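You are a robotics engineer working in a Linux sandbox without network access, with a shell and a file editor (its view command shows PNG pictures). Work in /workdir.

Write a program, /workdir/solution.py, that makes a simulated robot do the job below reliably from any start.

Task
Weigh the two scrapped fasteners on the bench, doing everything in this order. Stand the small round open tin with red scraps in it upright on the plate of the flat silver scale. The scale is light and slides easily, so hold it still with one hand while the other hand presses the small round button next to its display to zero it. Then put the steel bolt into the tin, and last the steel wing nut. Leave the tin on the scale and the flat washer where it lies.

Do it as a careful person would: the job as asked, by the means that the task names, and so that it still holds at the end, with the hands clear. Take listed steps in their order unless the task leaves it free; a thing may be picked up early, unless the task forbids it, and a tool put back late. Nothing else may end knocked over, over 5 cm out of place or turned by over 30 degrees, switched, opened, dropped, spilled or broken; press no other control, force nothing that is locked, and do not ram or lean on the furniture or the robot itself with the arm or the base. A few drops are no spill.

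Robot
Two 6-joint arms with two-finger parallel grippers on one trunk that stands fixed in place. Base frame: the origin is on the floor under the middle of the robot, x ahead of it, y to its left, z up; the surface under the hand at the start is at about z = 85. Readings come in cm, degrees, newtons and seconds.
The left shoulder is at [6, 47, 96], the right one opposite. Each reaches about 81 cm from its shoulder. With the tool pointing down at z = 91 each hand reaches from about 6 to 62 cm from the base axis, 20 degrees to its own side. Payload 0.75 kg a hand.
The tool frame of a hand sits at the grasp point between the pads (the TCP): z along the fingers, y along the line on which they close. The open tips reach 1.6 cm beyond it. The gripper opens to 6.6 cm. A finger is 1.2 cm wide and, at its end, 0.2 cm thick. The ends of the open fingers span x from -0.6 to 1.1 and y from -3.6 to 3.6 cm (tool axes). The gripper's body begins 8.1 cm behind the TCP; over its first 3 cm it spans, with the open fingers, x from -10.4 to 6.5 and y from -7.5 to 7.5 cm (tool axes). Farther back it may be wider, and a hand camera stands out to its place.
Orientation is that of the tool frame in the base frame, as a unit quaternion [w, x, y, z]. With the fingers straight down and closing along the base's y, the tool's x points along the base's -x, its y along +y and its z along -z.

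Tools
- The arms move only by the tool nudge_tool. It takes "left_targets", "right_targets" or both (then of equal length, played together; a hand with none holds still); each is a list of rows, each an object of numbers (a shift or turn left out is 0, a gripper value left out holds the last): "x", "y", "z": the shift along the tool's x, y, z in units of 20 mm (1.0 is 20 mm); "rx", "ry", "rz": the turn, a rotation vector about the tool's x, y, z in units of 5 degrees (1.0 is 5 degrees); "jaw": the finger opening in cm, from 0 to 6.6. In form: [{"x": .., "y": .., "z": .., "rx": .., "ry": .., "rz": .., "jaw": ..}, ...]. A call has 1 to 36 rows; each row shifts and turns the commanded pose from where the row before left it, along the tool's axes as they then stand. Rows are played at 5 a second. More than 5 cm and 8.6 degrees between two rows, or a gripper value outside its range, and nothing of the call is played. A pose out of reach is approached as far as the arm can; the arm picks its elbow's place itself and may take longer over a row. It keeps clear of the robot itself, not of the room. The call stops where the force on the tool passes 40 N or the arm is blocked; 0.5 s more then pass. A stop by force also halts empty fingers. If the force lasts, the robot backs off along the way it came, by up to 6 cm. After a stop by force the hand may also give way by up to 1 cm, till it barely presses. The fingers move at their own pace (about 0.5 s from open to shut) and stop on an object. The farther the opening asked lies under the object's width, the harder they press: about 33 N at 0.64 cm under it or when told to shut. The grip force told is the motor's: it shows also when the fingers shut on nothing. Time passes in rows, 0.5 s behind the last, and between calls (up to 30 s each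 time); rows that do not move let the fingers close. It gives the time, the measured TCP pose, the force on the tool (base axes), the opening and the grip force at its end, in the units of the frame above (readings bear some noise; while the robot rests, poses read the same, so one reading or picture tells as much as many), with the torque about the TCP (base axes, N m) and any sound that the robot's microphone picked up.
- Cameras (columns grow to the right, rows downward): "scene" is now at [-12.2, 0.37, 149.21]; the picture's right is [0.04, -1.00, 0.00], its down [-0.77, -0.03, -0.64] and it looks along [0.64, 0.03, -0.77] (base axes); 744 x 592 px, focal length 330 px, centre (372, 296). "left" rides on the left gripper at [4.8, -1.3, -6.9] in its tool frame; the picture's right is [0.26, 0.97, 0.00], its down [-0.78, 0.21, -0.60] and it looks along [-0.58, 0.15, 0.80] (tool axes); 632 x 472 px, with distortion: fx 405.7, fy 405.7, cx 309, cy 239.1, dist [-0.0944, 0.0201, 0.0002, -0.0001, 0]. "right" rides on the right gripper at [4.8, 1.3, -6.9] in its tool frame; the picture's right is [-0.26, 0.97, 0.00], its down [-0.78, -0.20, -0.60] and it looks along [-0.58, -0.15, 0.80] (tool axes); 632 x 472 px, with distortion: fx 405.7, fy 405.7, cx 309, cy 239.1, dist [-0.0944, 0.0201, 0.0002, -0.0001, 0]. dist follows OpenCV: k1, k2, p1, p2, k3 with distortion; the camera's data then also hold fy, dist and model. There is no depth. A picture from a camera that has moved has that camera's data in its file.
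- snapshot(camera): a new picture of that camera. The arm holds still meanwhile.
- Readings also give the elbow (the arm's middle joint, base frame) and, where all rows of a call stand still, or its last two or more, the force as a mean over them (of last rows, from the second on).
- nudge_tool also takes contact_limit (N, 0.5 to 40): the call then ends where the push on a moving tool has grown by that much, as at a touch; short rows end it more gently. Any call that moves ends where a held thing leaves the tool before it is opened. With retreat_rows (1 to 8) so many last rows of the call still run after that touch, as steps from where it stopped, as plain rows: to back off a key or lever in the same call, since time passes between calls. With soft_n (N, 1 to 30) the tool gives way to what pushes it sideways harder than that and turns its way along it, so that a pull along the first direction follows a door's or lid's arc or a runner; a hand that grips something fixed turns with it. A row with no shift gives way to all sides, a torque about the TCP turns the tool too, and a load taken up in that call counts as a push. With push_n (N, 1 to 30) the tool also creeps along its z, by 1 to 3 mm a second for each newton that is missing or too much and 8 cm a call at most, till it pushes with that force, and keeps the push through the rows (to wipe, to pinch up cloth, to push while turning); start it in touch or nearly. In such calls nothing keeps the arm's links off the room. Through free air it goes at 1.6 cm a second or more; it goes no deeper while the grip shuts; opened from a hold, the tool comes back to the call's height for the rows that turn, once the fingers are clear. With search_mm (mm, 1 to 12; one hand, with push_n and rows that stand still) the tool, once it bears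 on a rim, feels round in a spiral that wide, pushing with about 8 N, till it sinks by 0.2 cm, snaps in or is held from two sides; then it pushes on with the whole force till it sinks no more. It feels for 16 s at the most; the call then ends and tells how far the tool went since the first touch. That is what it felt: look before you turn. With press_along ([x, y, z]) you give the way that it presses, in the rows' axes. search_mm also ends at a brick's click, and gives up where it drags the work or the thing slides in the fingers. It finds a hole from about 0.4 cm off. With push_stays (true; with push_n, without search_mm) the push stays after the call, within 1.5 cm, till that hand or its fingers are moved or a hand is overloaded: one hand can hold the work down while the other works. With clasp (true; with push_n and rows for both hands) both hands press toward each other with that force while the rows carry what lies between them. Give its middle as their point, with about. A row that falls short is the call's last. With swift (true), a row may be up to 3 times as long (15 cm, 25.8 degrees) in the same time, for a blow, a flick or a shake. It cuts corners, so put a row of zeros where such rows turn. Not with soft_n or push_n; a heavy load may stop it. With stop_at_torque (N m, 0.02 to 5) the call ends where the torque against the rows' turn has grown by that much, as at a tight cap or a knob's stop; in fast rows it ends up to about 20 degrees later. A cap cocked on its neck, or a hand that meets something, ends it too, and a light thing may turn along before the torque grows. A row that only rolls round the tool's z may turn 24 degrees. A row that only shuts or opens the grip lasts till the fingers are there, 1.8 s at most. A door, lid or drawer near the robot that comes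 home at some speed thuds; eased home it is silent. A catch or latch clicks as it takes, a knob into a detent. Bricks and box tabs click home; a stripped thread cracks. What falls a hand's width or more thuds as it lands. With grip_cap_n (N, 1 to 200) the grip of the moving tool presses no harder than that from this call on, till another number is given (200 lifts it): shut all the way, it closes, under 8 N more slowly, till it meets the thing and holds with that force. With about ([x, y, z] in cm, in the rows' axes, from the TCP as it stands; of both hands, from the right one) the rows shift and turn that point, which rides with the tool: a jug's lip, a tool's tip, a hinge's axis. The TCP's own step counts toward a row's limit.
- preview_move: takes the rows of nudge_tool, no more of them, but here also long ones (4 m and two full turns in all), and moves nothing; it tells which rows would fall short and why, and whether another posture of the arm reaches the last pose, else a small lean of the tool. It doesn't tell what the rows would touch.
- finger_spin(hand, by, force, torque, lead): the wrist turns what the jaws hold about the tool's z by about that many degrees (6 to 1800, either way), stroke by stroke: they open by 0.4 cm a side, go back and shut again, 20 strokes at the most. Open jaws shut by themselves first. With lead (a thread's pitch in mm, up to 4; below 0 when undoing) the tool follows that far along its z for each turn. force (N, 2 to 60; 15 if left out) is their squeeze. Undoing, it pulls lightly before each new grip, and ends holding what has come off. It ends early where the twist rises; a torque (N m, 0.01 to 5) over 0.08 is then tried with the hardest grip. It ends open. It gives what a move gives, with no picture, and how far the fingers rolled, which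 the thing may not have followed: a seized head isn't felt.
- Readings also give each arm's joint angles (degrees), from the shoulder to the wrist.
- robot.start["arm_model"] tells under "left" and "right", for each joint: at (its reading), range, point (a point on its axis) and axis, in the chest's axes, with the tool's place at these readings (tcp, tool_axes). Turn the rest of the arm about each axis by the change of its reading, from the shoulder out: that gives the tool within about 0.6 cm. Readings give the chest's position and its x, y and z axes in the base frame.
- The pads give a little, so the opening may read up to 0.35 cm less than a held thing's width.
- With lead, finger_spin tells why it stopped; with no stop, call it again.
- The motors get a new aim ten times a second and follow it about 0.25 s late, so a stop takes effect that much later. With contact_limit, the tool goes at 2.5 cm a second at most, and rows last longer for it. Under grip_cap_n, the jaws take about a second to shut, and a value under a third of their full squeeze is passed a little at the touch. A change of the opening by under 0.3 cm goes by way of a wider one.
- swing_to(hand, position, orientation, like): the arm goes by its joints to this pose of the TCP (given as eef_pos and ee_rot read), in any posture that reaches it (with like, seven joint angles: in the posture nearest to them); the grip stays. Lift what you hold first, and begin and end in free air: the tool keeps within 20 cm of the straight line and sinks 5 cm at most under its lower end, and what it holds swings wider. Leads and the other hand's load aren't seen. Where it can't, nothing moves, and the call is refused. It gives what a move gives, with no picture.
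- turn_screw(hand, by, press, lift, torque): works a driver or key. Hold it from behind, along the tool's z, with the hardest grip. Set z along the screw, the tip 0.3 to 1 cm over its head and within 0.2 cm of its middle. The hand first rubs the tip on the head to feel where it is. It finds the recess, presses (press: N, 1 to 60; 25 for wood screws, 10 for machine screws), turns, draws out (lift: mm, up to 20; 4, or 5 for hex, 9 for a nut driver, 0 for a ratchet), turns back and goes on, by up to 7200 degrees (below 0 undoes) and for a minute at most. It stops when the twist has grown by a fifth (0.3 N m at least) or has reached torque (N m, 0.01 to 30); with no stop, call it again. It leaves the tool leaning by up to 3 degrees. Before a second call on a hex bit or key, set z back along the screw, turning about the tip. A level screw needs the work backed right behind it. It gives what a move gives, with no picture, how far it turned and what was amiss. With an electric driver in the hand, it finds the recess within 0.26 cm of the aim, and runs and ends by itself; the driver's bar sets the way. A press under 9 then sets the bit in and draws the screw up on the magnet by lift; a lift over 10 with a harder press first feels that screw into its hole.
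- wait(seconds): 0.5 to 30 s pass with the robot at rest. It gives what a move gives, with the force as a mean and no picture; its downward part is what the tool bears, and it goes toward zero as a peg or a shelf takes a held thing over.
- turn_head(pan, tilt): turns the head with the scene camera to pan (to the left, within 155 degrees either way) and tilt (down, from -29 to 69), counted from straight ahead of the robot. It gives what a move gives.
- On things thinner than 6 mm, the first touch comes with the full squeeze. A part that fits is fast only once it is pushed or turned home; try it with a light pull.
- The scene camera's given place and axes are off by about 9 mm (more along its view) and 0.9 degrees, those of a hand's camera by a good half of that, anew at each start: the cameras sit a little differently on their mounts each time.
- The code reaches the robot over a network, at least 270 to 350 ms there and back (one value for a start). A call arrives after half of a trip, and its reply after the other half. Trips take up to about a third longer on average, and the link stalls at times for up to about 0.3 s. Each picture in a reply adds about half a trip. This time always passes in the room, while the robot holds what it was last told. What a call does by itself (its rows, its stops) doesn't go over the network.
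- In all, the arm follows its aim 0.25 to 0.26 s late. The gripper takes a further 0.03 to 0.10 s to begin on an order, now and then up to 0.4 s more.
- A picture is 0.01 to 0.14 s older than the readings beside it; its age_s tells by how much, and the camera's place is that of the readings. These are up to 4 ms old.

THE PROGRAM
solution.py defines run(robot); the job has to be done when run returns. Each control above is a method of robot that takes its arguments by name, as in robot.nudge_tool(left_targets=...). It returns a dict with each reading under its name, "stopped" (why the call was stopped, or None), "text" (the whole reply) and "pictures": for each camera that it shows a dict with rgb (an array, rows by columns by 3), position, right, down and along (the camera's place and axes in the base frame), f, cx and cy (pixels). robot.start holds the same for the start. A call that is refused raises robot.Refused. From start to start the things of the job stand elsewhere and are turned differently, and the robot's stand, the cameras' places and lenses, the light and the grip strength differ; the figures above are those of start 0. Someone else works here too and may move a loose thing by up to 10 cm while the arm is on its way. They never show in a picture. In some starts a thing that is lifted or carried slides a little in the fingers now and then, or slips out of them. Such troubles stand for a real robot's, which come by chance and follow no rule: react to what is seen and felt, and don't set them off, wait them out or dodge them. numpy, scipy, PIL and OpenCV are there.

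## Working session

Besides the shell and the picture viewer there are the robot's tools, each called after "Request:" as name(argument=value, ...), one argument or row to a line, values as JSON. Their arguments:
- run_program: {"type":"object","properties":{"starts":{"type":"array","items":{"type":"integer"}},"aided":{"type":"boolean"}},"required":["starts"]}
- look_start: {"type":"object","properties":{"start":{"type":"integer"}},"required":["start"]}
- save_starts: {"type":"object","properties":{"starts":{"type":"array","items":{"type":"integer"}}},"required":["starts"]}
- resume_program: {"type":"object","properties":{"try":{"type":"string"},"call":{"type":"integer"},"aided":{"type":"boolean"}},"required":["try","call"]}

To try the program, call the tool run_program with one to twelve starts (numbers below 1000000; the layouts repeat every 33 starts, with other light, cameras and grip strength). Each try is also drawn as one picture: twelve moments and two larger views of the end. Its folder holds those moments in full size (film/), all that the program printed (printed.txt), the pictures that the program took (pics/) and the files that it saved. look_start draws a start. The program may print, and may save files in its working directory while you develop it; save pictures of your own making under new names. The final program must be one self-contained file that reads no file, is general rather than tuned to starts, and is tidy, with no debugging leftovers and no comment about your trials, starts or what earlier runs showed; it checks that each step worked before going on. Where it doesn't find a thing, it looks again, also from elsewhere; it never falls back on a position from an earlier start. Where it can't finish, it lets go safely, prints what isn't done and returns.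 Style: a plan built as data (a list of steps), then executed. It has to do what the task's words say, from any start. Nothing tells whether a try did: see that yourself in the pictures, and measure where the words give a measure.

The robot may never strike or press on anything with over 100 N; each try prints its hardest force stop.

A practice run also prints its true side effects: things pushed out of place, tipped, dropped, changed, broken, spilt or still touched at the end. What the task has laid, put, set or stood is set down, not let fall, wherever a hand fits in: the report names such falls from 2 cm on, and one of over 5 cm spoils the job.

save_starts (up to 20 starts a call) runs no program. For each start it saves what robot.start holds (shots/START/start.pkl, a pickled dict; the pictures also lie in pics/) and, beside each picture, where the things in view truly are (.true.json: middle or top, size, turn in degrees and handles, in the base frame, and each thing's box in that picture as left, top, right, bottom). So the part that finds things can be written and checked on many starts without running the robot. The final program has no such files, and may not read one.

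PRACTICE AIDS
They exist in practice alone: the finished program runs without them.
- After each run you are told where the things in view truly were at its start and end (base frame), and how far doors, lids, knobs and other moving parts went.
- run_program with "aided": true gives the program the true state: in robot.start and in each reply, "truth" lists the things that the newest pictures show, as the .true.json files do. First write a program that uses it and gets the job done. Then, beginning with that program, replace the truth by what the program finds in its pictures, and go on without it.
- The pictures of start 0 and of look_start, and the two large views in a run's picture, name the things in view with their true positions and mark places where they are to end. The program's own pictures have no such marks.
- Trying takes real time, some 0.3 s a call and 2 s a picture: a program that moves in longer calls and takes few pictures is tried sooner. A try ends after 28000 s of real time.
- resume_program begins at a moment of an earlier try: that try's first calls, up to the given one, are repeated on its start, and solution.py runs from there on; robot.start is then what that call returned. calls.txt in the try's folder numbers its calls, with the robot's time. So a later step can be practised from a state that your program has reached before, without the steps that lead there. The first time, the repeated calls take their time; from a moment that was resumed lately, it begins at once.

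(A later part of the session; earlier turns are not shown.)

Request:
run_program(
  starts=[248,251,254,257,260,264],
  aided=true,
)

```text
start 248: the program ran to its end; ended at 330 s after 180 calls; force stops 3, the hardest at 40 N; side effects: none; picture: runs/026_start248/film.png
truly, at the start (base frame, cm): scrap tin middle [24.3, 23.2, 88.5], turned -176.0 degrees; check scale pan top [56.1, 0.4, 86.8], turned -98.0 degrees; check scale middle [54.3, 0.6, 85.9], turned -98.0 degrees; check scale tare button middle [45.0, -3.7, 86.9], slid to -0.0 (shut 0.0, open 0.2); bolt middle [27.7, -35.0, 85.9], turned 61.0 degrees; wing nut middle [38.1, -18.0, 86.0], turned 7.0 degrees; washer middle [27.0, 11.7, 85.1], turned -90.0 degrees; used post cap middle [23.8, 21.2, 86.0], turned -176.0 degrees; used post cap middle [24.3, 23.2, 86.0], turned -176.0 degrees; used post cap middle [24.8, 25.2, 86.0], turned -176.0 degrees; right bench drawer middle [37.9, 5.0, 71.9], slid to 0.0 (shut 0.0, open 38.0)
truly, at the end (base frame, cm): scrap tin middle [54.3, 0.7, 90.3], turned -179.0 degrees; check scale middle [54.3, 0.6, 85.9], turned -98.0 degrees; check scale tare button middle [45.1, -3.7, 86.9], slid to -0.0 (shut 0.0, open 0.2); dark tray middle [61.5, 48.0, 87.5], turned -88.0 degrees
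truly, parts that move: check scale tare button slides from 0 (shut) to 2 (open) mm: -0 at the start, -0 to 2 on the way, -0 at the end; right bench drawer slides from 0 (shut) to 380 (open) mm: 0 at the start, 0 to 0 on the way, 0 at the end; power switch of the date coder turns from 8 (shut) to -8 (open) degrees: 8 at the start, 8 to 8 on the way, 8 at the end; lane dial turns from -135 (shut) to 135 (open) degrees: -135 at the start, -135 to -135 on the way, -135 at the end; direction dial turns from -40 (shut) to 40 (open) degrees: 40 at the start, 40 to 40 on the way, 40 at the end; lever of the date coder turns from 90 (shut) to 0 (open) degrees: 90 at the start, 90 to 90 on the way, 90 at the end; clamp dial turns from -40 (shut) to 40 (open) degrees: -40 at the start, -40 to -40 on the way, -40 at the end
Done: stand the tin on the scale
Done: hold the scale and zero it
Done: put the bolt into the tin
Done: put the wing nut into the tin
Done: leave the tin on the scale with the hands clear

start 251: the program ran to its end; ended at 403 s after 210 calls; force stops 0; side effects: none; picture: runs/026_start251/film.png
truly, at the start (base frame, cm): scrap tin middle [24.8, 53.3, 88.5], turned -32.0 degrees; check scale pan top [39.1, 15.2, 86.8], turned -102.0 degrees; check scale middle [37.3, 15.6, 85.9], turned -102.0 degrees; check scale tare button middle [27.7, 12.1, 86.9], slid to -0.0 (shut 0.0, open 0.2); bolt middle [41.3, -7.0, 85.9], turned -172.0 degrees; wing nut middle [50.8, 0.2, 86.0], turned -141.0 degrees; washer middle [27.0, 37.4, 85.1], turned -90.0 degrees; used post cap middle [24.8, 53.3, 86.0], turned -32.0 degrees; used post cap middle [26.4, 54.7, 86.0], turned -32.0 degrees; dark tray middle [61.5, 53.0, 87.5], turned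 -88.0 degrees; STOP key middle [80.0, -45.0, 93.1], slid to -0.0 (shut 0.0, open 0.5); START key middle [80.0, -38.5, 93.1], slid to -0.0 (shut 0.0, open 0.5)
truly, at the end (base frame, cm): scrap tin middle [38.0, 13.9, 90.3], turned 25.0 degrees; check scale middle [37.3, 15.6, 85.9], turned -102.0 degrees; check scale tare button middle [27.7, 12.0, 86.9], slid to -0.0 (shut 0.0, open 0.2); bolt middle [37.7, 14.8, 89.0], turned -34.0 degrees; washer middle [27.0, 37.4, 85.1], turned -90.0 degrees; used post cap middle [38.4, 16.3, 87.8], turned 30.0 degrees; dark tray middle [61.5, 53.0, 87.5], turned -88.0 degrees; used post cap middle [38.1, 13.7, 87.8], turned 25.0 degrees
truly, parts that move: check scale tare button slides from 0 (shut) to 2 (open) mm: -0 at the start, -0 to 2 on the way, -0 at the end; STOP key slides from 0 (shut) to 5 (open) mm: -0 at the start, -0 to -0 on the way, -0 at the end; START key slides from 0 (shut) to 5 (open) mm: -0 at the start, -0 to -0 on the way, -0 at the end; right bench drawer slides from 0 (shut) to 380 (open) mm: 0 at the start, 0 to 0 on the way, 0 at the end; lane dial turns from -135 (shut) to 135 (open) degrees: -135 at the start, -135 to -135 on the way, -135 at the end; direction dial turns from -40 (shut) to 40 (open) degrees: 40 at the start, 40 to 40 on the way, 40 at the end; power switch of the date coder turns from 8 (shut) to -8 (open) degrees: 8 at the start, 8 to 8 on the way, 8 at the end; clamp dial turns from -40 (shut) to 40 (open) degrees: -40 at the start, -40 to -40 on the way, -40 at the end
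Done: stand the tin on the scale
Done: hold the scale and zero it
Trying to put the bolt into the tin: the bolt isn't where it was seen
Done: put the bolt into the tin
Done: put the wing nut into the tin
Done: leave the tin on the scale with the hands clear

start 254: the program ran to its end; ended at 350 s after 187 calls; force stops 0; side effects: none; picture: runs/026_start254/film.png
truly, at the start (base frame, cm): scrap tin middle [35.7, 35.5, 88.5], turned 156.0 degrees; check scale pan top [38.3, 17.9, 86.8], turned -78.0 degrees; check scale middle [36.5, 17.5, 85.9], turned -78.0 degrees; check scale tare button middle [29.3, 10.3, 86.9], slid to -0.0 (shut 0.0, open 0.2); bolt middle [29.6, -11.4, 85.9], turned -58.0 degrees; wing nut middle [46.3, 3.5, 86.0], turned -5.0 degrees; used post cap middle [34.3, 33.9, 86.0], turned 156.0 degrees; used post cap middle [35.7, 35.5, 86.0], turned 156.0 degrees; used post cap middle [37.1, 37.1, 86.0], turned 156.0 degrees; washer middle [27.0, 32.7, 85.1], turned -90.0 degrees
truly, at the end (base frame, cm): scrap tin middle [37.2, 16.2, 90.3], turned 157.0 degrees; check scale middle [36.5, 17.5, 85.9], turned -78.0 degrees; check scale tare button middle [29.3, 10.3, 86.9], slid to -0.0 (shut 0.0, open 0.2); bolt middle [36.8, 16.7, 88.4], turned -49.0 degrees; washer middle [27.0, 32.7, 85.1], turned -90.0 degrees; used post cap middle [38.6, 17.9, 87.8], turned 159.0 degrees; dark tray middle [61.5, 53.0, 87.5], turned -88.0 degrees; used post cap middle [39.2, 15.1, 87.8], turned 153.0 degrees
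truly, parts that move: check scale tare button slides from 0 (shut) to 2 (open) mm: -0 at the start, -0 to 2 on the way, -0 at the end; right bench drawer slides from 0 (shut) to 380 (open) mm: 0 at the start, 0 to 0 on the way, 0 at the end; power switch of the date coder turns from 8 (shut) to -8 (open) degrees: 8 at the start, 8 to 8 on the way, 8 at the end; lane dial turns from -135 (shut) to 135 (open) degrees: -135 at the start, -135 to -135 on the way, -135 at the end
Done: stand the tin on the scale
Done: hold the scale and zero it
Trying to put the bolt into the tin: the bolt isn't in the left hand
Done: put the bolt into the tin
Done: put the wing nut into the tin
Done: leave the tin on the scale with the hands clear

start 257: the program ran to its end; ended at 317 s after 177 calls; force stops 0; side effects: none; picture: runs/026_start257/film.png
truly, at the start (base frame, cm): scrap tin middle [33.5, 23.1, 88.5], turned 119.0 degrees; check scale pan top [49.0, 2.6, 86.8], turned -79.0 degrees; check scale middle [47.2, 2.3, 85.9], turned -79.0 degrees; check scale tare button middle [39.8, -4.7, 86.9], slid to -0.0 (shut 0.0, open 0.2); bolt middle [34.6, -31.6, 85.9], turned 132.0 degrees; wing nut middle [43.8, -11.5, 86.0], turned -51.0 degrees; washer middle [27.0, 13.9, 85.1], turned -90.0 degrees; used post cap middle [31.5, 22.6, 86.0], turned 119.0 degrees; used post cap middle [33.5, 23.1, 86.0], turned 119.0 degrees; used post cap middle [35.5, 23.5, 86.0], turned 119.0 degrees; right bench drawer middle [37.9, -5.0, 71.9], slid to 0.0 (shut 0.0, open 38.0)
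truly, at the end (base frame, cm): scrap tin middle [47.2, 1.5, 90.3], turned 74.0 degrees; check scale middle [47.2, 2.3, 85.9], turned -79.0 degrees; check scale tare button middle [39.8, -4.7, 86.9], slid to -0.0 (shut 0.0, open 0.2); wing nut middle [49.4, 2.8, 88.2], turned -68.0 degrees; sample battery middle [55.3, 71.4, 89.6], turned -88.0 degrees; washer middle [27.0, 13.9, 85.1], turned -90.0 degrees
truly, parts that move: check scale tare button slides from 0 (shut) to 2 (open) mm: -0 at the start, -0 to 2 on the way, -0 at the end; right bench drawer slides from 0 (shut) to 380 (open) mm: 0 at the start, 0 to 0 on the way, 0 at the end; power switch of the date coder turns from 8 (shut) to -8 (open) degrees: 8 at the start, 8 to 8 on the way, 8 at the end; lane dial turns from -135 (shut) to 135 (open) degrees: -135 at the start, -135 to -135 on the way, -135 at the end
Done: stand the tin on the scale
Done: hold the scale and zero it
Done: put the bolt into the tin
Trying to put the wing nut into the tin: the wing nut isn't where it was seen
Done: put the wing nut into the tin
Done: leave the tin on the scale with the hands clear

start 260: the program ran to its end; ended at 291 s after 156 calls; force stops 0; side effects: none; picture: runs/026_start260/film.png
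truly, at the start (base frame, cm): scrap tin middle [28.6, 24.2, 88.5], turned -81.0 degrees; check scale pan top [47.8, 1.0, 86.8], turned -73.0 degrees; check scale middle [46.1, 0.5, 85.9], turned -73.0 degrees; check scale tare button middle [39.4, -7.2, 86.9], slid to -0.0 (shut 0.0, open 0.2); bolt middle [34.6, -28.1, 85.9], turned 158.0 degrees; wing nut middle [54.8, -24.0, 86.0], turned -88.0 degrees; washer middle [27.0, 16.8, 85.1], turned -90.0 degrees; used post cap middle [30.7, 23.9, 86.0], turned -81.0 degrees; used post cap middle [28.6, 24.2, 86.0], turned -81.0 degrees; used post cap middle [26.5, 24.5, 86.0], turned -81.0 degrees; right bench drawer middle [37.9, -5.0, 71.9], slid to 0.0 (shut 0.0, open 38.0)
truly, at the end (base frame, cm): scrap tin middle [46.6, 0.1, 90.3], turned -126.0 degrees; check scale middle [46.1, 0.5, 85.9], turned -73.0 degrees; check scale tare button middle [39.4, -7.3, 86.9], slid to -0.0 (shut 0.0, open 0.2); washer middle [27.0, 16.8, 85.1], turned -90.0 degrees; sample battery middle [55.3, 71.4, 89.6], turned -88.0 degrees; dark tray middle [61.5, 38.0, 87.5], turned -89.0 degrees
truly, parts that move: check scale tare button slides from 0 (shut) to 2 (open) mm: -0 at the start, -0 to 2 on the way, -0 at the end; right bench drawer slides from 0 (shut) to 380 (open) mm: 0 at the start, 0 to 0 on the way, 0 at the end; power switch of the date coder turns from 8 (shut) to -8 (open) degrees: 8 at the start, 8 to 8 on the way, 8 at the end; lane dial turns from -135 (shut) to 135 (open) degrees: -135 at the start, -135 to -135 on the way, -135 at the end; direction dial turns from -40 (shut) to 40 (open) degrees: 40 at the start, 40 to 40 on the way, 40 at the end; START key slides from 0 (shut) to 5 (open) mm: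 -0 at the start, -0 to -0 on the way, -0 at the end; clamp dial turns from -40 (shut) to 40 (open) degrees: -40 at the start, -40 to -40 on the way, -40 at the end; main switch of the conveyor turns from -40 (shut) to 40 (open) degrees: -40 at the start, -40 to -40 on the way, -40 at the end
Done: stand the tin on the scale
Done: hold the scale and zero it
Done: put the bolt into the tin
Done: put the wing nut into the tin
Done: leave the tin on the scale with the hands clear

start 264: the program ran to its end; ended at 257 s after 143 calls; force stops 0; side effects: none; picture: runs/026_start264/film.png
truly, at the start (base frame, cm): scrap tin middle [27.9, 32.0, 88.5], turned -127.0 degrees; check scale pan top [30.3, -5.6, 86.8], turned -91.0 degrees; check scale middle [28.5, -5.6, 85.9], turned -91.0 degrees; check scale tare button middle [19.8, -11.0, 86.9], slid to -0.0 (shut 0.0, open 0.2); bolt middle [25.7, -27.1, 85.9], turned 165.0 degrees; wing nut middle [47.2, -29.8, 86.0], turned 98.0 degrees; washer middle [22.0, 15.0, 85.1], turned -90.0 degrees; used post cap middle [27.9, 32.0, 86.0], turned -127.0 degrees; used post cap middle [26.7, 33.7, 86.0], turned -127.0 degrees; right bench drawer middle [37.9, 0.0, 71.9], slid to 0.0 (shut 0.0, open 38.0)
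truly, at the end (base frame, cm): scrap tin middle [30.0, -5.7, 90.3], turned -156.0 degrees; check scale middle [28.5, -5.6, 85.9], turned -91.0 degrees; check scale tare button middle [19.8, -11.0, 86.9], slid to -0.0 (shut 0.0, open 0.2); bolt middle [29.7, -5.5, 89.1], turned -130.0 degrees; wing nut middle [31.1, -6.5, 88.9], turned 60.0 degrees; washer middle [22.0, 15.0, 85.1], turned -90.0 degrees; dark tray middle [61.5, 43.0, 87.5], turned -89.0 degrees
truly, parts that move: check scale tare button slides from 0 (shut) to 2 (open) mm: -0 at the start, -0 to 1.3 on the way, -0 at the end; right bench drawer slides from 0 (shut) to 380 (open) mm: 0 at the start, 0 to 0 on the way, 0 at the end; lane dial turns from -135 (shut) to 135 (open) degrees: -135 at the start, -135 to -135 on the way, -135 at the end; direction dial turns from -40 (shut) to 40 (open) degrees: 40 at the start, 40 to 40 on the way, 40 at the end; START key slides from 0 (shut) to 5 (open) mm: -0 at the start, -0 to -0 on the way, -0 at the end; STOP key slides from 0 (shut) to 5 (open) mm: -0 at the start, -0 to -0 on the way, -0 at the end; clamp dial turns from -40 (shut) to 40 (open) degrees: -40 at the start, -40 to -40 on the way, -40 at the end; main switch of the conveyor turns from -40 (shut) to 40 (open) degrees: -40 at the start, -40 to -40 on the way, -40 at the end
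Done: stand the tin on the scale
Done: hold the scale and zero it
Done: put the bolt into the tin
Done: put the wing nut into the tin
Done: leave the tin on the scale with the hands clear
```

```bash
cd /workdir && python dev/audit.py runs/026_*
```

```text
start248 18:gripl 0.38 z88.6 L26 | 21:tintilt 7 | 29:down z90.2 L26 | 35:STOP[travel>move 40N] | 66:click | 99:gripr 0.84 z85.0 L1 | 105:STOP[travel>move 40N] | 109:STOP[insert>move 40N] | 114:in z91.9 L34 | 114:bolt->[54.3  2.8 88.6] | 131:g nut->[ 39.8 -14.2  86. ] | 132:g nut->[ 41.3 -10.7  86. ] | 153:gripr 1.16 z85.4 L9 | 171:in z91.3 L34 | 171:g nut->[57.1  0.  88.4] | END olt:IN nut:IN
start251 17:gripl 0.25 z88.4 L6 | 29:down z90.2 L4 | 64:click | 91:bolt->[34.2 -6.7 85.9] | 114:gripl 0.84 z85.4 L8 | 128:in z89.1 L2 | 150:gripr 1.15 z85.0 L23 | 162:down z85.1 L24 | 187:gripl 1.15 z85.2 L2 | 202:in z89.5 L2 | 203:g nut->[35.7 14.1 88.1] | END olt:IN nut:IN
start254 17:gripl 0.27 z88.3 L4 | 28:down z90.1 L4 | 62:click | 100:gripl 0.84 z85.3 L20 | 103:STOP[travel>move stopped in row 8 (left hand): the held thing left the tool; the commanded pose is now the ] | 103:GAP 0.00 z95.3 | 103:bolt->[ 32.4 -10.6  85.5] | 129:gripl 0.84 z85.3 L20 | 144:in z89.0 L3 | 164:gripl 1.14 z85.1 L8 | 179:in z89.2 L3 | 179:g nut->[35.4 15.7 88.5] | END olt:IN nut:IN
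start257 18:gripl 0.39 z88.3 L5 | 29:down z90.1 L6 | 63:click | 97:gripr 0.84 z85.0 L1 | 114:in z89.7 L24 | 130:g nut->[ 41.7 -16.8  86. ] | 152:gripr 1.16 z85.0 L1 | 169:in z89.9 L24 | 169:g nut->[49.6  3.1 88.2] | END olt:IN nut:IN
start260 18:gripl 0.27 z88.3 L5 | 29:down z89.9 L6 | 62:click | 91:gripr 0.85 z85.0 L3 | 104:in z89.8 L22 | 119:g nut->[ 58.5 -27.3  86. ] | 120:g nut->[ 59.6 -28.2  86. ] | 131:gripr 1.16 z85.0 L1 | 147:in z89.3 L19 | 147:g nut->[45.3 -0.6 89.4] | 148:g nut->[44.3  0.2 87.8] | END olt:IN nut:IN
start264 18:gripl 0.27 z88.3 L3 | 29:down z89.4 L3 | 58:click | 89:gripr 0.85 z85.0 L1 | 102:in z88.8 L1 | 122:gripr 1.17 z85.0 L1 | 135:in z89.4 L2 | END olt:IN nut:IN
```

Request:
run_program(
  starts=[265,267,268,270,271,273,274,276,277,279,280,282],
  aided=true,
)

```text
start 265: the program ran to its end; ended at 374 s after 202 calls; force stops 0; side effects: none; picture: runs/027_start265/film.png
truly, at the start (base frame, cm): scrap tin middle [38.5, 21.7, 88.5], turned 152.0 degrees; check scale pan top [53.0, -7.8, 86.8], turned -114.0 degrees; check scale middle [51.4, -7.1, 85.9], turned -114.0 degrees; check scale tare button middle [41.3, -8.7, 86.9], slid to -0.0 (shut 0.0, open 0.2); bolt middle [43.0, -34.7, 85.9], turned 7.0 degrees; wing nut middle [41.0, -44.2, 86.0], turned 140.0 degrees; washer middle [27.0, 5.6, 85.1], turned -90.0 degrees; used post cap middle [40.0, 23.2, 86.0], turned 152.0 degrees; right bench drawer middle [37.9, 10.0, 71.9], slid to 0.0 (shut 0.0, open 38.0)
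truly, at the end (base frame, cm): scrap tin middle [51.5, -7.4, 90.3], turned -177.0 degrees; check scale middle [51.4, -7.1, 85.9], turned -114.0 degrees; check scale tare button middle [41.3, -8.7, 86.9], slid to -0.0 (shut 0.0, open 0.2); dark tray middle [61.5, 53.0, 87.5], turned -89.0 degrees
truly, parts that move: check scale tare button slides from 0 (shut) to 2 (open) mm: -0 at the start, -0 to 2 on the way, -0 at the end; right bench drawer slides from 0 (shut) to 380 (open) mm: 0 at the start, 0 to 0 on the way, 0 at the end; lane dial turns from -135 (shut) to 135 (open) degrees: -135 at the start, -135 to -135 on the way, -135 at the end; direction dial turns from -40 (shut) to 40 (open) degrees: 40 at the start, 40 to 40 on the way, 40 at the end; power switch of the date coder turns from 8 (shut) to -8 (open) degrees: 8 at the start, 8 to 8 on the way, 8 at the end; clamp dial turns from -40 (shut) to 40 (open) degrees: -40 at the start, -40 to -40 on the way, -40 at the end; START key slides from 0 (shut) to 5 (open) mm: -0 at the start, -0 to -0 on the way, -0 at the end; STOP key slides from 0 (shut) to 5 (open) mm: -0 at the start, -0 to -0 on the way, -0 at the end
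Done: stand the tin on the scale
Done: hold the scale and zero it
Done: put the bolt into the tin
Done: put the wing nut into the tin
Done: leave the tin on the scale with the hands clear

start 267: the program ran to its end; ended at 295 s after 163 calls; force stops 0; side effects: none; picture: runs/027_start267/film.png
truly, at the start (base frame, cm): scrap tin middle [37.6, 21.0, 88.5], turned 90.0 degrees; check scale pan top [45.4, -2.0, 86.8], turned -96.0 degrees; check scale middle [43.6, -1.8, 85.9], turned -96.0 degrees; check scale tare button middle [34.5, -6.4, 86.9], slid to -0.0 (shut 0.0, open 0.2); bolt middle [30.0, -32.3, 85.9], turned -146.0 degrees; wing nut middle [43.6, -17.8, 86.0], turned -60.0 degrees; washer middle [32.0, 14.6, 85.1], turned -90.0 degrees; used post cap middle [35.6, 21.6, 86.0], turned 90.0 degrees; used post cap middle [37.6, 21.0, 86.0], turned 90.0 degrees; used post cap middle [39.6, 20.4, 86.0], turned 90.0 degrees; right bench drawer middle [42.9, 10.0, 71.9], slid to 0.0 (shut 0.0, open 38.0)
truly, at the end (base frame, cm): scrap tin middle [43.9, -1.7, 90.3], turned 23.0 degrees; check scale middle [43.6, -1.8, 85.9], turned -96.0 degrees; check scale tare button middle [34.5, -6.4, 86.9], slid to -0.0 (shut 0.0, open 0.2); bolt middle [44.9, -1.7, 89.1], turned -127.0 degrees; wing nut middle [43.6, -0.5, 89.0], turned 64.0 degrees; washer middle [32.0, 14.6, 85.1], turned -90.0 degrees
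truly, parts that move: check scale tare button slides from 0 (shut) to 2 (open) mm: -0 at the start, -0 to 2 on the way, -0 at the end; right bench drawer slides from 0 (shut) to 380 (open) mm: 0 at the start, 0 to 0 on the way, 0 at the end; lane dial turns from -135 (shut) to 135 (open) degrees: -135 at the start, -135 to -135 on the way, -135 at the end; direction dial turns from -40 (shut) to 40 (open) degrees: 40 at the start, 40 to 40 on the way, 40 at the end
Done: stand the tin on the scale
Done: hold the scale and zero it
Done: put the bolt into the tin
Done: put the wing nut into the tin
Done: leave the tin on the scale with the hands clear

start 268: the program ran to its end; ended at 503 s after 271 calls; force stops 0; side effects: none; picture: runs/027_start268/film.png
truly, at the start (base frame, cm): scrap tin middle [38.4, 36.2, 88.5], turned 108.0 degrees; check scale pan top [37.9, 14.5, 86.8], turned -82.0 degrees; check scale middle [36.1, 14.2, 85.9], turned -82.0 degrees; check scale tare button middle [28.4, 7.5, 86.9], slid to -0.0 (shut 0.0, open 0.2); bolt middle [36.4, -22.1, 85.9], turned -82.0 degrees; wing nut middle [35.7, -14.7, 86.0], turned 43.0 degrees; washer middle [27.0, 31.3, 85.1], turned -90.0 degrees; used post cap middle [36.3, 36.2, 86.0], turned 108.0 degrees; used post cap middle [38.4, 36.2, 86.0], turned 108.0 degrees; used post cap middle [40.5, 36.2, 86.0], turned 108.0 degrees; dark tray middle [61.5, 48.0, 87.5], turned -88.0 degrees
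truly, at the end (base frame, cm): scrap tin middle [37.1, 12.9, 90.3], turned 109.0 degrees; check scale middle [36.1, 14.2, 85.9], turned -82.0 degrees; check scale tare button middle [28.4, 7.5, 86.9], slid to -0.0 (shut 0.0, open 0.2); bolt middle [36.8, 13.6, 89.1], turned -49.0 degrees; wing nut middle [36.0, 14.4, 90.1], turned 130.0 degrees; washer middle [27.0, 31.3, 85.1], turned -90.0 degrees; dark tray middle [61.5, 48.0, 87.5], turned -88.0 degrees
truly, parts that move: check scale tare button slides from 0 (shut) to 2 (open) mm: -0 at the start, -0 to 2 on the way, -0 at the end; right bench drawer slides from 0 (shut) to 380 (open) mm: 0 at the start, 0 to 0 on the way, 0 at the end; lane dial turns from -135 (shut) to 135 (open) degrees: -135 at the start, -135 to -135 on the way, -135 at the end
Done: stand the tin on the scale
Done: hold the scale and zero it
Trying to put the bolt into the tin: the left hand didn't get where it was sent
Trying to put the bolt into the tin: the left hand didn't get where it was sent
Done: put the bolt into the tin
Done: put the wing nut into the tin
Done: leave the tin on the scale with the hands clear

start 270: the program ran to its end; ended at 350 s after 190 calls; force stops 0; side effects: none; picture: runs/027_start270/film.png
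truly, at the start (base frame, cm): scrap tin middle [41.2, 19.7, 88.5], turned 125.0 degrees; check scale pan top [55.0, -9.2, 86.8], turned -98.0 degrees; check scale middle [53.2, -8.9, 85.9], turned -98.0 degrees; check scale tare button middle [43.9, -13.1, 86.9], slid to -0.0 (shut 0.0, open 0.2); bolt middle [29.5, -33.6, 85.9], turned -147.0 degrees; wing nut middle [41.7, -25.9, 86.0], turned -164.0 degrees; washer middle [27.0, 7.7, 85.1], turned -90.0 degrees; used post cap middle [41.2, 19.7, 86.0], turned 125.0 degrees; used post cap middle [43.2, 20.4, 86.0], turned 125.0 degrees; right bench drawer middle [37.9, 10.0, 71.9], slid to 0.0 (shut 0.0, open 38.0)
truly, at the end (base frame, cm): scrap tin middle [53.7, -7.8, 90.3], turned 141.0 degrees; check scale middle [53.2, -8.9, 85.9], turned -98.0 degrees; check scale tare button middle [43.9, -13.1, 86.9], slid to -0.0 (shut 0.0, open 0.2); bolt middle [54.3, -8.0, 89.1], turned -140.0 degrees; dark tray middle [61.5, 53.0, 87.5], turned -88.0 degrees
truly, parts that move: check scale tare button slides from 0 (shut) to 2 (open) mm: -0 at the start, -0 to 2 on the way, -0 at the end; right bench drawer slides from 0 (shut) to 380 (open) mm: 0 at the start, 0 to 0 on the way, 0 at the end; lane dial turns from -135 (shut) to 135 (open) degrees: -135 at the start, -135 to -135 on the way, -135 at the end; direction dial turns from -40 (shut) to 40 (open) degrees: 40 at the start, 40 to 40 on the way, 40 at the end; power switch of the date coder turns from 8 (shut) to -8 (open) degrees: 8 at the start, 8 to 8 on the way, 8 at the end; clamp dial turns from -40 (shut) to 40 (open) degrees: -40 at the start, -40 to -40 on the way, -40 at the end; START key slides from 0 (shut) to 5 (open) mm: -0 at the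 start, -0 to -0 on the way, -0 at the end; main switch of the conveyor turns from -40 (shut) to 40 (open) degrees: -40 at the start, -40 to -40 on the way, -40 at the end
Done: stand the tin on the scale
Done: hold the scale and zero it
Done: put the bolt into the tin
Done: put the wing nut into the tin
Done: leave the tin on the scale with the hands clear

start 271: the program ran to its end; ended at 304 s after 171 calls; force stops 0; side effects: none; picture: runs/027_start271/film.png
truly, at the start (base frame, cm): scrap tin middle [32.8, 34.4, 88.5], turned 104.0 degrees; check scale pan top [51.2, 4.3, 86.8], turned -110.0 degrees; check scale middle [49.5, 4.9, 85.9], turned -110.0 degrees; check scale tare button middle [39.6, 2.6, 86.9], slid to -0.0 (shut 0.0, open 0.2); bolt middle [33.9, -19.4, 85.9], turned 165.0 degrees; wing nut middle [44.3, -25.6, 86.0], turned -36.0 degrees; washer middle [27.0, 23.3, 85.1], turned -90.0 degrees; used post cap middle [30.7, 34.5, 86.0], turned 104.0 degrees; used post cap middle [32.8, 34.4, 86.0], turned 104.0 degrees; used post cap middle [34.9, 34.3, 86.0], turned 104.0 degrees; right bench drawer middle [37.9, 5.0, 71.9], slid to 0.0 (shut 0.0, open 38.0)
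truly, at the end (base frame, cm): scrap tin middle [49.5, 3.5, 90.3], turned 51.0 degrees; check scale middle [49.5, 4.9, 85.9], turned -110.0 degrees; check scale tare button middle [39.6, 2.6, 86.9], slid to -0.0 (shut 0.0, open 0.2); washer middle [27.0, 23.3, 85.1], turned -90.0 degrees; dark tray middle [61.5, 48.0, 87.5], turned -89.0 degrees
truly, parts that move: check scale tare button slides from 0 (shut) to 2 (open) mm: -0 at the start, -0 to 2 on the way, -0 at the end; right bench drawer slides from 0 (shut) to 380 (open) mm: 0 at the start, 0 to 0 on the way, 0 at the end; power switch of the date coder turns from 8 (shut) to -8 (open) degrees: 8 at the start, 8 to 8 on the way, 8 at the end; lane dial turns from -135 (shut) to 135 (open) degrees: -135 at the start, -135 to -135 on the way, -135 at the end; direction dial turns from -40 (shut) to 40 (open) degrees: 40 at the start, 40 to 40 on the way, 40 at the end; START key slides from 0 (shut) to 5 (open) mm: -0 at the start, -0 to -0 on the way, -0 at the end; STOP key slides from 0 (shut) to 5 (open) mm: -0 at the start, -0 to -0 on the way, -0 at the end
Done: stand the tin on the scale
Done: hold the scale and zero it
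Done: put the bolt into the tin
Done: put the wing nut into the tin
Done: leave the tin on the scale with the hands clear

start 273: the program ran to its end; ended at 288 s after 169 calls; force stops 0; side effects: none; picture: runs/027_start273/film.png
truly, at the start (base frame, cm): scrap tin middle [33.8, 24.3, 88.5], turned 143.0 degrees; check scale pan top [40.6, -3.9, 86.8], turned -95.0 degrees; check scale middle [38.8, -3.7, 85.9], turned -95.0 degrees; check scale tare button middle [29.8, -8.4, 86.9], slid to -0.0 (shut 0.0, open 0.2); bolt middle [42.6, -37.5, 85.9], turned 44.0 degrees; wing nut middle [47.7, -22.3, 86.0], turned -144.0 degrees; washer middle [27.0, 11.0, 85.1], turned -90.0 degrees; used post cap middle [33.8, 24.3, 86.0], turned 143.0 degrees; used post cap middle [35.5, 25.5, 86.0], turned 143.0 degrees; right bench drawer middle [37.9, 5.0, 71.9], slid to 0.0 (shut 0.0, open 38.0)
truly, at the end (base frame, cm): scrap tin middle [39.8, -2.6, 90.3], turned 105.0 degrees; check scale middle [38.8, -3.7, 85.9], turned -95.0 degrees; check scale tare button middle [29.8, -8.5, 86.9], slid to -0.0 (shut 0.0, open 0.2); wing nut middle [39.6, -5.2, 88.4], turned 37.0 degrees; dark tray middle [61.5, 48.0, 87.5], turned -88.0 degrees
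truly, parts that move: check scale tare button slides from 0 (shut) to 2 (open) mm: -0 at the start, -0 to 2 on the way, -0 at the end; right bench drawer slides from 0 (shut) to 380 (open) mm: 0 at the start, 0 to 0 on the way, 0 at the end; direction dial turns from -40 (shut) to 40 (open) degrees: 40 at the start, 40 to 40 on the way, 40 at the end; START key slides from 0 (shut) to 5 (open) mm: -0 at the start, -0 to -0 on the way, -0 at the end; lane dial turns from -135 (shut) to 135 (open) degrees: -135 at the start, -135 to -135 on the way, -135 at the end; STOP key slides from 0 (shut) to 5 (open) mm: -0 at the start, -0 to -0 on the way, -0 at the end; clamp dial turns from -40 (shut) to 40 (open) degrees: -40 at the start, -40 to -40 on the way, -40 at the end; main switch of the conveyor turns from -40 (shut) to 40 (open) degrees: -40 at the start, -40 to -40 on the way, -40 at the end
Done: stand the tin on the scale
Done: hold the scale and zero it
Done: put the bolt into the tin
Done: put the wing nut into the tin
Done: leave the tin on the scale with the hands clear

start 274: the program ran to its end; ended at 283 s after 159 calls; force stops 0; side effects: none; picture: runs/027_start274/film.png
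truly, at the start (base frame, cm): scrap tin middle [29.4, 21.3, 88.5], turned -39.0 degrees; check scale pan top [36.7, -5.1, 86.8], turned -75.0 degrees; check scale middle [35.0, -5.6, 85.9], turned -75.0 degrees; check scale tare button middle [28.1, -13.2, 86.9], slid to -0.0 (shut 0.0, open 0.2); bolt middle [33.1, -35.1, 85.9], turned -168.0 degrees; wing nut middle [48.5, -20.0, 86.0], turned -139.0 degrees; washer middle [27.0, 12.1, 85.1], turned -90.0 degrees; used post cap middle [27.7, 20.1, 86.0], turned -39.0 degrees; used post cap middle [29.4, 21.3, 86.0], turned -39.0 degrees; used post cap middle [31.1, 22.5, 86.0], turned -39.0 degrees; right bench drawer middle [37.9, 5.0, 71.9], slid to 0.0 (shut 0.0, open 38.0)
truly, at the end (base frame, cm): scrap tin middle [36.5, -4.5, 90.3], turned -76.0 degrees; check scale middle [35.0, -5.6, 85.9], turned -75.0 degrees; check scale tare button middle [28.2, -13.2, 86.9], slid to -0.0 (shut 0.0, open 0.2); bolt middle [35.6, -4.8, 88.7], turned -123.0 degrees; wing nut middle [37.2, -5.1, 88.7], turned -125.0 degrees; dark tray middle [61.5, 48.0, 87.5], turned -89.0 degrees
truly, parts that move: check scale tare button slides from 0 (shut) to 2 (open) mm: -0 at the start, -0 to 1.9 on the way, -0 at the end; right bench drawer slides from 0 (shut) to 380 (open) mm: 0 at the start, 0 to 0 on the way, 0 at the end; STOP key slides from 0 (shut) to 5 (open) mm: -0 at the start, -0 to -0 on the way, -0 at the end; START key slides from 0 (shut) to 5 (open) mm: -0 at the start, -0 to -0 on the way, -0 at the end; direction dial turns from -40 (shut) to 40 (open) degrees: 40 at the start, 40 to 40 on the way, 40 at the end; emergency stop slides from 0 (shut) to 8 (open) mm: 0 at the start, 0 to 0 on the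 way, 0 at the end; main switch of the conveyor turns from -40 (shut) to 40 (open) degrees: -40 at the start, -40 to -40 on the way, -40 at the end; lane dial turns from -135 (shut) to 135 (open) degrees: -135 at the start, -135 to -135 on the way, -135 at the end
Done: stand the tin on the scale
Done: hold the scale and zero it
Done: put the bolt into the tin
Done: put the wing nut into the tin
Done: leave the tin on the scale with the hands clear

start 276: the program ran to its end; ended at 337 s after 174 calls; force stops 1, the hardest at 40 N; side effects: none; picture: runs/027_start276/film.png
truly, at the start (base frame, cm): scrap tin middle [36.7, 41.6, 88.5], turned -8.0 degrees; check scale pan top [55.2, 12.7, 86.8], turned -88.0 degrees; check scale middle [53.4, 12.6, 85.9], turned -88.0 degrees; bolt middle [26.1, -9.1, 85.9], turned -73.0 degrees; wing nut middle [36.9, 7.3, 86.0], turned 143.0 degrees; used post cap middle [36.7, 41.6, 86.0], turned -8.0 degrees; used post cap middle [35.8, 39.7, 86.0], turned -8.0 degrees; used post cap middle [37.6, 43.5, 86.0], turned -8.0 degrees; washer middle [27.0, 35.3, 85.1], turned -90.0 degrees; dark tray middle [61.5, 48.0, 87.5], turned -88.0 degrees
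truly, at the end (base frame, cm): scrap tin middle [54.1, 11.0, 90.3], turned -38.0 degrees; check scale middle [53.4, 12.6, 85.9], turned -88.0 degrees; check scale tare button middle [45.0, 6.7, 86.9], slid to -0.0 (shut 0.0, open 0.2); bolt middle [53.5, 11.6, 89.1], turned -33.0 degrees; washer middle [27.0, 35.3, 85.1], turned -90.0 degrees; dark tray middle [61.5, 48.0, 87.5], turned -88.0 degrees
truly, parts that move: right bench drawer slides from 0 (shut) to 380 (open) mm: 0 at the start, 0 to 0 on the way, 0 at the end; check scale tare button slides from 0 (shut) to 2 (open) mm: -0 at the start, -0 to 2 on the way, -0 at the end; power switch of the date coder turns from 8 (shut) to -8 (open) degrees: 8 at the start, 8 to 8 on the way, 8 at the end; TEST key slides from 0 (shut) to 5 (open) mm: -0 at the start, -0 to -0 on the way, -0 at the end; lane dial turns from -135 (shut) to 135 (open) degrees: -135 at the start, -135 to -135 on the way, -135 at the end; lever of the date coder turns from 90 (shut) to 0 (open) degrees: 90 at the start, 90 to 90 on the way, 90 at the end
Done: stand the tin on the scale
Done: hold the scale and zero it
Trying to put the bolt into the tin: the bolt isn't in the left hand
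Done: put the bolt into the tin
Done: put the wing nut into the tin
Done: leave the tin on the scale with the hands clear

start 277: the program ran to its end; ended at 392 s after 208 calls; force stops 0; side effects: none; picture: runs/027_start277/film.png
truly, at the start (base frame, cm): scrap tin middle [28.4, 37.1, 88.5], turned 174.0 degrees; check scale pan top [38.6, 2.3, 86.8], turned -80.0 degrees; check scale middle [36.8, 2.0, 85.9], turned -80.0 degrees; check scale tare button middle [29.3, -4.9, 86.9], slid to -0.0 (shut 0.0, open 0.2); bolt middle [22.9, -16.9, 85.9], turned -30.0 degrees; wing nut middle [50.8, -21.9, 86.0], turned 14.0 degrees; washer middle [27.0, 20.7, 85.1], turned -90.0 degrees; used post cap middle [27.6, 35.2, 86.0], turned 174.0 degrees; used post cap middle [28.4, 37.1, 86.0], turned 174.0 degrees; used post cap middle [29.2, 39.0, 86.0], turned 174.0 degrees; right bench drawer middle [37.9, 10.0, 71.9], slid to 0.0 (shut 0.0, open 38.0)
truly, at the end (base frame, cm): scrap tin middle [38.1, 0.8, 90.3], turned 173.0 degrees; check scale pan top [38.6, 2.3, 86.8], turned -80.0 degrees; check scale middle [36.8, 2.0, 85.9], turned -80.0 degrees; check scale tare button middle [29.3, -4.9, 86.9], slid to -0.0 (shut 0.0, open 0.2); wing nut middle [39.9, 0.2, 87.7], turned 42.0 degrees; washer middle [27.0, 20.7, 85.1], turned -90.0 degrees; dark tray middle [61.5, 53.0, 87.5], turned -88.0 degrees
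truly, parts that move: check scale tare button slides from 0 (shut) to 2 (open) mm: -0 at the start, -0 to 2 on the way, -0 at the end; right bench drawer slides from 0 (shut) to 380 (open) mm: 0 at the start, 0 to 0 on the way, 0 at the end; lane dial turns from -135 (shut) to 135 (open) degrees: -135 at the start, -135 to -135 on the way, -135 at the end; direction dial turns from -40 (shut) to 40 (open) degrees: 40 at the start, 40 to 40 on the way, 40 at the end; START key slides from 0 (shut) to 5 (open) mm: -0 at the start, -0 to -0 on the way, -0 at the end; STOP key slides from 0 (shut) to 5 (open) mm: -0 at the start, -0 to -0 on the way, -0 at the end; main switch of the conveyor turns from -40 (shut) to 40 (open) degrees: -40 at the start, -40 to -40 on the way, -40 at the end; clamp dial turns from -40 (shut) to 40 (open) degrees: -40 at the start, -40 to -40 on the way, -40 at the end
Done: stand the tin on the scale
Done: hold the scale and zero it
Trying to put the bolt into the tin: the bolt isn't where it was seen
Done: put the bolt into the tin
Done: put the wing nut into the tin
Done: leave the tin on the scale with the hands clear

start 279: the program ran to its end; ended at 342 s after 185 calls; force stops 0; side effects: none; picture: runs/027_start279/film.png
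truly, at the start (base frame, cm): scrap tin middle [44.2, 22.2, 88.5], turned 97.0 degrees; check scale pan top [53.2, -0.7, 86.8], turned -78.0 degrees; check scale middle [51.4, -1.1, 85.9], turned -78.0 degrees; check scale tare button middle [44.2, -8.3, 86.9], slid to -0.0 (shut 0.0, open 0.2); bolt middle [35.2, -31.5, 85.9], turned -177.0 degrees; wing nut middle [62.9, -15.6, 86.0], turned 123.0 degrees; washer middle [35.9, 20.0, 85.1], turned -90.0 degrees; used post cap middle [44.2, 22.2, 86.0], turned 97.0 degrees; used post cap middle [46.3, 21.9, 86.0], turned 97.0 degrees; right bench drawer middle [42.9, 5.0, 71.9], slid to 0.0 (shut 0.0, open 38.0)
truly, at the end (base frame, cm): scrap tin middle [51.0, -1.9, 90.3], turned 71.0 degrees; check scale middle [51.4, -1.1, 85.9], turned -78.0 degrees; check scale tare button middle [44.2, -8.3, 86.9], slid to -0.0 (shut 0.0, open 0.2); wing nut middle [52.1, -1.4, 88.2], turned -146.0 degrees; washer middle [35.9, 20.0, 85.1], turned -90.0 degrees
truly, parts that move: check scale tare button slides from 0 (shut) to 2 (open) mm: -0 at the start, -0 to 2 on the way, -0 at the end; right bench drawer slides from 0 (shut) to 380 (open) mm: 0 at the start, 0 to 0 on the way, 0 at the end; power switch of the date coder turns from 8 (shut) to -8 (open) degrees: 8 at the start, 8 to 8 on the way, 8 at the end; lane dial turns from -135 (shut) to 135 (open) degrees: -135 at the start, -135 to -135 on the way, -135 at the end; direction dial turns from -40 (shut) to 40 (open) degrees: 40 at the start, 40 to 40 on the way, 40 at the end; START key slides from 0 (shut) to 5 (open) mm: -0 at the start, -0 to -0 on the way, -0 at the end; clamp dial turns from -40 (shut) to 40 (open) degrees: -40 at the start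, -40 to -40 on the way, -40 at the end; STOP key slides from 0 (shut) to 5 (open) mm: -0 at the start, -0 to -0 on the way, -0 at the end
Done: stand the tin on the scale
Done: hold the scale and zero it
Trying to put the bolt into the tin: the right arm was stopped: stopped in row 6 (right hand): the held thing left the tool; the commanded pose is now the measured one
Done: put the bolt into the tin
Done: put the wing nut into the tin
Done: leave the tin on the scale with the hands clear

start 280: the program ran to its end; ended at 345 s after 182 calls; force stops 0; side effects: none; picture: runs/027_start280/film.png
truly, at the start (base frame, cm): scrap tin middle [35.8, 54.6, 88.5], turned -45.0 degrees; check scale pan top [51.8, 7.1, 86.8], turned -96.0 degrees; check scale middle [50.0, 7.3, 85.9], turned -96.0 degrees; check scale tare button middle [40.9, 2.7, 86.9], slid to -0.0 (shut 0.0, open 0.2); bolt middle [25.0, 3.1, 85.9], turned -117.0 degrees; wing nut middle [40.0, -9.6, 86.0], turned 119.0 degrees; washer middle [27.0, 35.5, 85.1], turned -90.0 degrees; used post cap middle [35.8, 54.6, 86.0], turned -45.0 degrees; used post cap middle [37.6, 55.6, 86.0], turned -45.0 degrees
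truly, at the end (base frame, cm): scrap tin middle [50.3, 6.3, 90.3], turned -89.0 degrees; check scale middle [50.0, 7.3, 85.9], turned -96.0 degrees; check scale tare button middle [40.9, 2.6, 86.9], slid to -0.0 (shut 0.0, open 0.2); bolt middle [51.7, 7.6, 88.5], turned -40.0 degrees; wing nut middle [50.3, 6.1, 89.1], turned 122.0 degrees; washer middle [27.0, 35.5, 85.1], turned -90.0 degrees; dark tray middle [61.5, 53.0, 87.5], turned -88.0 degrees
truly, parts that move: check scale tare button slides from 0 (shut) to 2 (open) mm: -0 at the start, -0 to 2 on the way, -0 at the end; right bench drawer slides from 0 (shut) to 380 (open) mm: 0 at the start, 0 to 0 on the way, 0 at the end; power switch of the date coder turns from 8 (shut) to -8 (open) degrees: 8 at the start, 8 to 8 on the way, 8 at the end; lane dial turns from -135 (shut) to 135 (open) degrees: -135 at the start, -135 to -135 on the way, -135 at the end; lever of the date coder turns from 90 (shut) to 0 (open) degrees: 90 at the start, 90 to 90 on the way, 90 at the end
Done: stand the tin on the scale
Done: hold the scale and zero it
Done: put the bolt into the tin
Trying to put the wing nut into the tin: the wing nut isn't where it was seen
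Done: put the wing nut into the tin
Done: leave the tin on the scale with the hands clear

start 282: the program ran to its end; ended at 261 s after 155 calls; force stops 0; side effects: none; picture: runs/027_start282/film.png
truly, at the start (base frame, cm): scrap tin middle [31.0, 31.7, 88.5], turned -175.0 degrees; check scale pan top [34.6, -6.2, 86.8], turned -84.0 degrees; check scale middle [32.8, -6.4, 85.9], turned -84.0 degrees; check scale tare button middle [24.8, -12.7, 86.9], slid to -0.0 (shut 0.0, open 0.2); bolt middle [35.0, -29.8, 85.9], turned 99.0 degrees; wing nut middle [41.2, -32.1, 86.0], turned -31.0 degrees; washer middle [27.0, 17.0, 85.1], turned -90.0 degrees; used post cap middle [31.0, 31.7, 86.0], turned -175.0 degrees; used post cap middle [31.4, 33.7, 86.0], turned -175.0 degrees; right bench drawer middle [37.9, 10.0, 71.9], slid to 0.0 (shut 0.0, open 38.0)
truly, at the end (base frame, cm): scrap tin middle [33.8, -5.3, 90.3], turned 153.0 degrees; check scale middle [32.8, -6.4, 85.9], turned -84.0 degrees; check scale tare button middle [24.8, -12.8, 86.9], slid to -0.0 (shut 0.0, open 0.2); bolt middle [33.8, -5.9, 88.9], turned 49.0 degrees; washer middle [27.0, 17.0, 85.1], turned -90.0 degrees; dark tray middle [61.5, 53.0, 87.5], turned -89.0 degrees
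truly, parts that move: check scale tare button slides from 0 (shut) to 2 (open) mm: -0 at the start, -0 to 1.4 on the way, -0 at the end; right bench drawer slides from 0 (shut) to 380 (open) mm: 0 at the start, 0 to 0 on the way, 0 at the end; direction dial turns from -40 (shut) to 40 (open) degrees: 40 at the start, 40 to 40 on the way, 40 at the end; START key slides from 0 (shut) to 5 (open) mm: -0 at the start, -0 to -0 on the way, -0 at the end; lane dial turns from -135 (shut) to 135 (open) degrees: -135 at the start, -135 to -135 on the way, -135 at the end; STOP key slides from 0 (shut) to 5 (open) mm: -0 at the start, -0 to -0 on the way, -0 at the end
Done: stand the tin on the scale
Done: hold the scale and zero it
Done: put the bolt into the tin
Done: put the wing nut into the tin
Done: leave the tin on the scale with the hands clear
```

```bash
cd /workdir && python dev/audit.py runs/027_*
```

```text
start265 19:gripl 0.40 z88.1 L7 | 30:down z87.6 L7 | 57:gripr 0.24 z88.4 L3 | 69:down z89.4 L4 | 105:click | 140:gripr 0.86 z85.0 L2 | 153:in z90.3 L13 | 153:bolt->[50.3 -6.  88.5] | 177:gripr 1.19 z85.0 L2 | 193:in z89.5 L16 | END olt:IN nut:IN
start267 18:gripl 0.32 z88.2 L4 | 29:down z89.5 L5 | 67:click | 99:gripr 0.84 z85.0 L5 | 113:in z89.0 L11 | 136:gripr 1.20 z84.8 L5 | 153:in z88.5 L13 | 153:g nut->[43.8 -0.2 89.1] | END olt:IN nut:IN
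start268 18:gripl 0.29 z88.3 L6 | 28:down z90.0 L6 | 62:click | 96:gripr 0.85 z85.0 L1 | 106:down z85.0 L2 | 171:gripl 0.86 z84.9 L2 | 186:in z88.4 L2 | 210:gripr 1.18 z85.0 L1 | 220:down z85.0 L1 | 246:gripl 1.18 z85.0 L3 | 262:in z89.3 L2 | END olt:IN nut:IN
start270 18:gripl 0.38 z88.3 L4 | 31:down z89.8 L4 | 53:gripr 0.38 z88.4 L6 | 64:down z90.2 L8 | 99:click | 130:gripr 0.84 z85.1 L2 | 141:in z90.3 L19 | 164:gripr 1.18 z85.1 L3 | 182:in z89.6 L18 | END olt:IN nut:IN
start271 17:gripl 0.23 z88.2 L5 | 34:down z88.2 L5 | 71:click | 105:gripr 0.86 z85.1 L3 | 122:in z91.4 L32 | 148:gripr 1.17 z85.1 L3 | 161:in z91.1 L32 | 161:bolt->[50.1  3.4 88.9] | 161:g nut->[48.9  5.4 88.5] | END olt:IN nut:IN
start273 18:gripl 0.33 z88.2 L7 | 29:down z89.6 L7 | 66:click | 100:gripr 0.85 z85.1 L4 | 116:in z89.4 L6 | 137:gripr 1.18 z85.2 L5 | 160:in z88.7 L6 | 160:g nut->[40.4 -3.9 89.1] | 161:g nut->[39.6 -5.2 88.4] | END olt:IN nut:IN
start274 18:gripl 0.26 z88.3 L3 | 28:down z90.0 L3 | 61:click | 91:gripr 0.84 z85.0 L1 | 105:in z88.5 L2 | 137:gripr 1.18 z85.1 L2 | 151:in z88.9 L2 | END olt:IN nut:IN
start276 18:gripl 0.39 z88.4 L3 | 28:down z90.0 L3 | 60:click | 64:STOP[travel>move 40N] | 91:bolt->[ 22.7 -15.5  85.9] | 96:gripl 0.00 z85.1 L8 | 122:gripl 0.84 z85.3 L23 | 133:in z89.4 L14 | 155:gripl 1.16 z85.0 L1 | 167:in z89.5 L16 | 167:g nut->[53.2  9.3 88.1] | END olt:IN nut:IN
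start277 19:gripl 0.40 z88.4 L5 | 34:down z88.8 L6 | 67:click | 130:bolt->[ 23.8 -18.6  85.9] | 131:bolt->[ 27.  -24.3  85.9] | 151:gripr 0.82 z85.0 L2 | 164:in z88.7 L5 | 183:gripr 1.16 z85.0 L2 | 199:in z88.4 L8 | 200:g nut->[39.9  0.2 87.7] | END olt:IN nut:IN
start279 21:gripl 0.37 z88.9 L26 | 31:down z91.2 L26 | 67:click | 91:bolt->[ 32.8 -27.   85.9] | 103:gripr 0.84 z85.0 L1 | 106:STOP[travel>move stopped in row 6 (right hand): the held thing left the tool; the commanded pose is now the] | 106:GAP 0.00 z98.9 | 106:bolt->[ 31.8 -24.9  85.6] | 124:gripr 0.86 z85.0 L1 | 138:in z89.5 L23 | 138:bolt->[51.7 -2.4 87.8] | 163:gripr 1.23 z85.4 L24 | 177:in z89.8 L23 | END olt:IN nut:IN
start280 18:gripl 0.36 z88.4 L5 | 32:down z88.4 L7 | 67:click | 104:gripl 0.84 z84.8 L4 | 117:in z89.6 L18 | 117:bolt->[52.1  7.2 88.5] | 131:g nut->[37.7 -8.9 86. ] | 132:g nut->[32.9 -7.3 86. ] | 156:gripl 1.17 z84.9 L14 | 172:in z88.6 L15 | END olt:IN nut:IN
start282 20:gripl 0.25 z88.5 L5 | 30:down z90.3 L5 | 63:click | 95:gripr 0.83 z85.0 L1 | 108:in z88.5 L2 | 130:gripr 1.16 z85.0 L2 | 147:in z89.4 L1 | 148:g nut->[31.4 -4.8 89. ] | END olt:IN nut:IN
```

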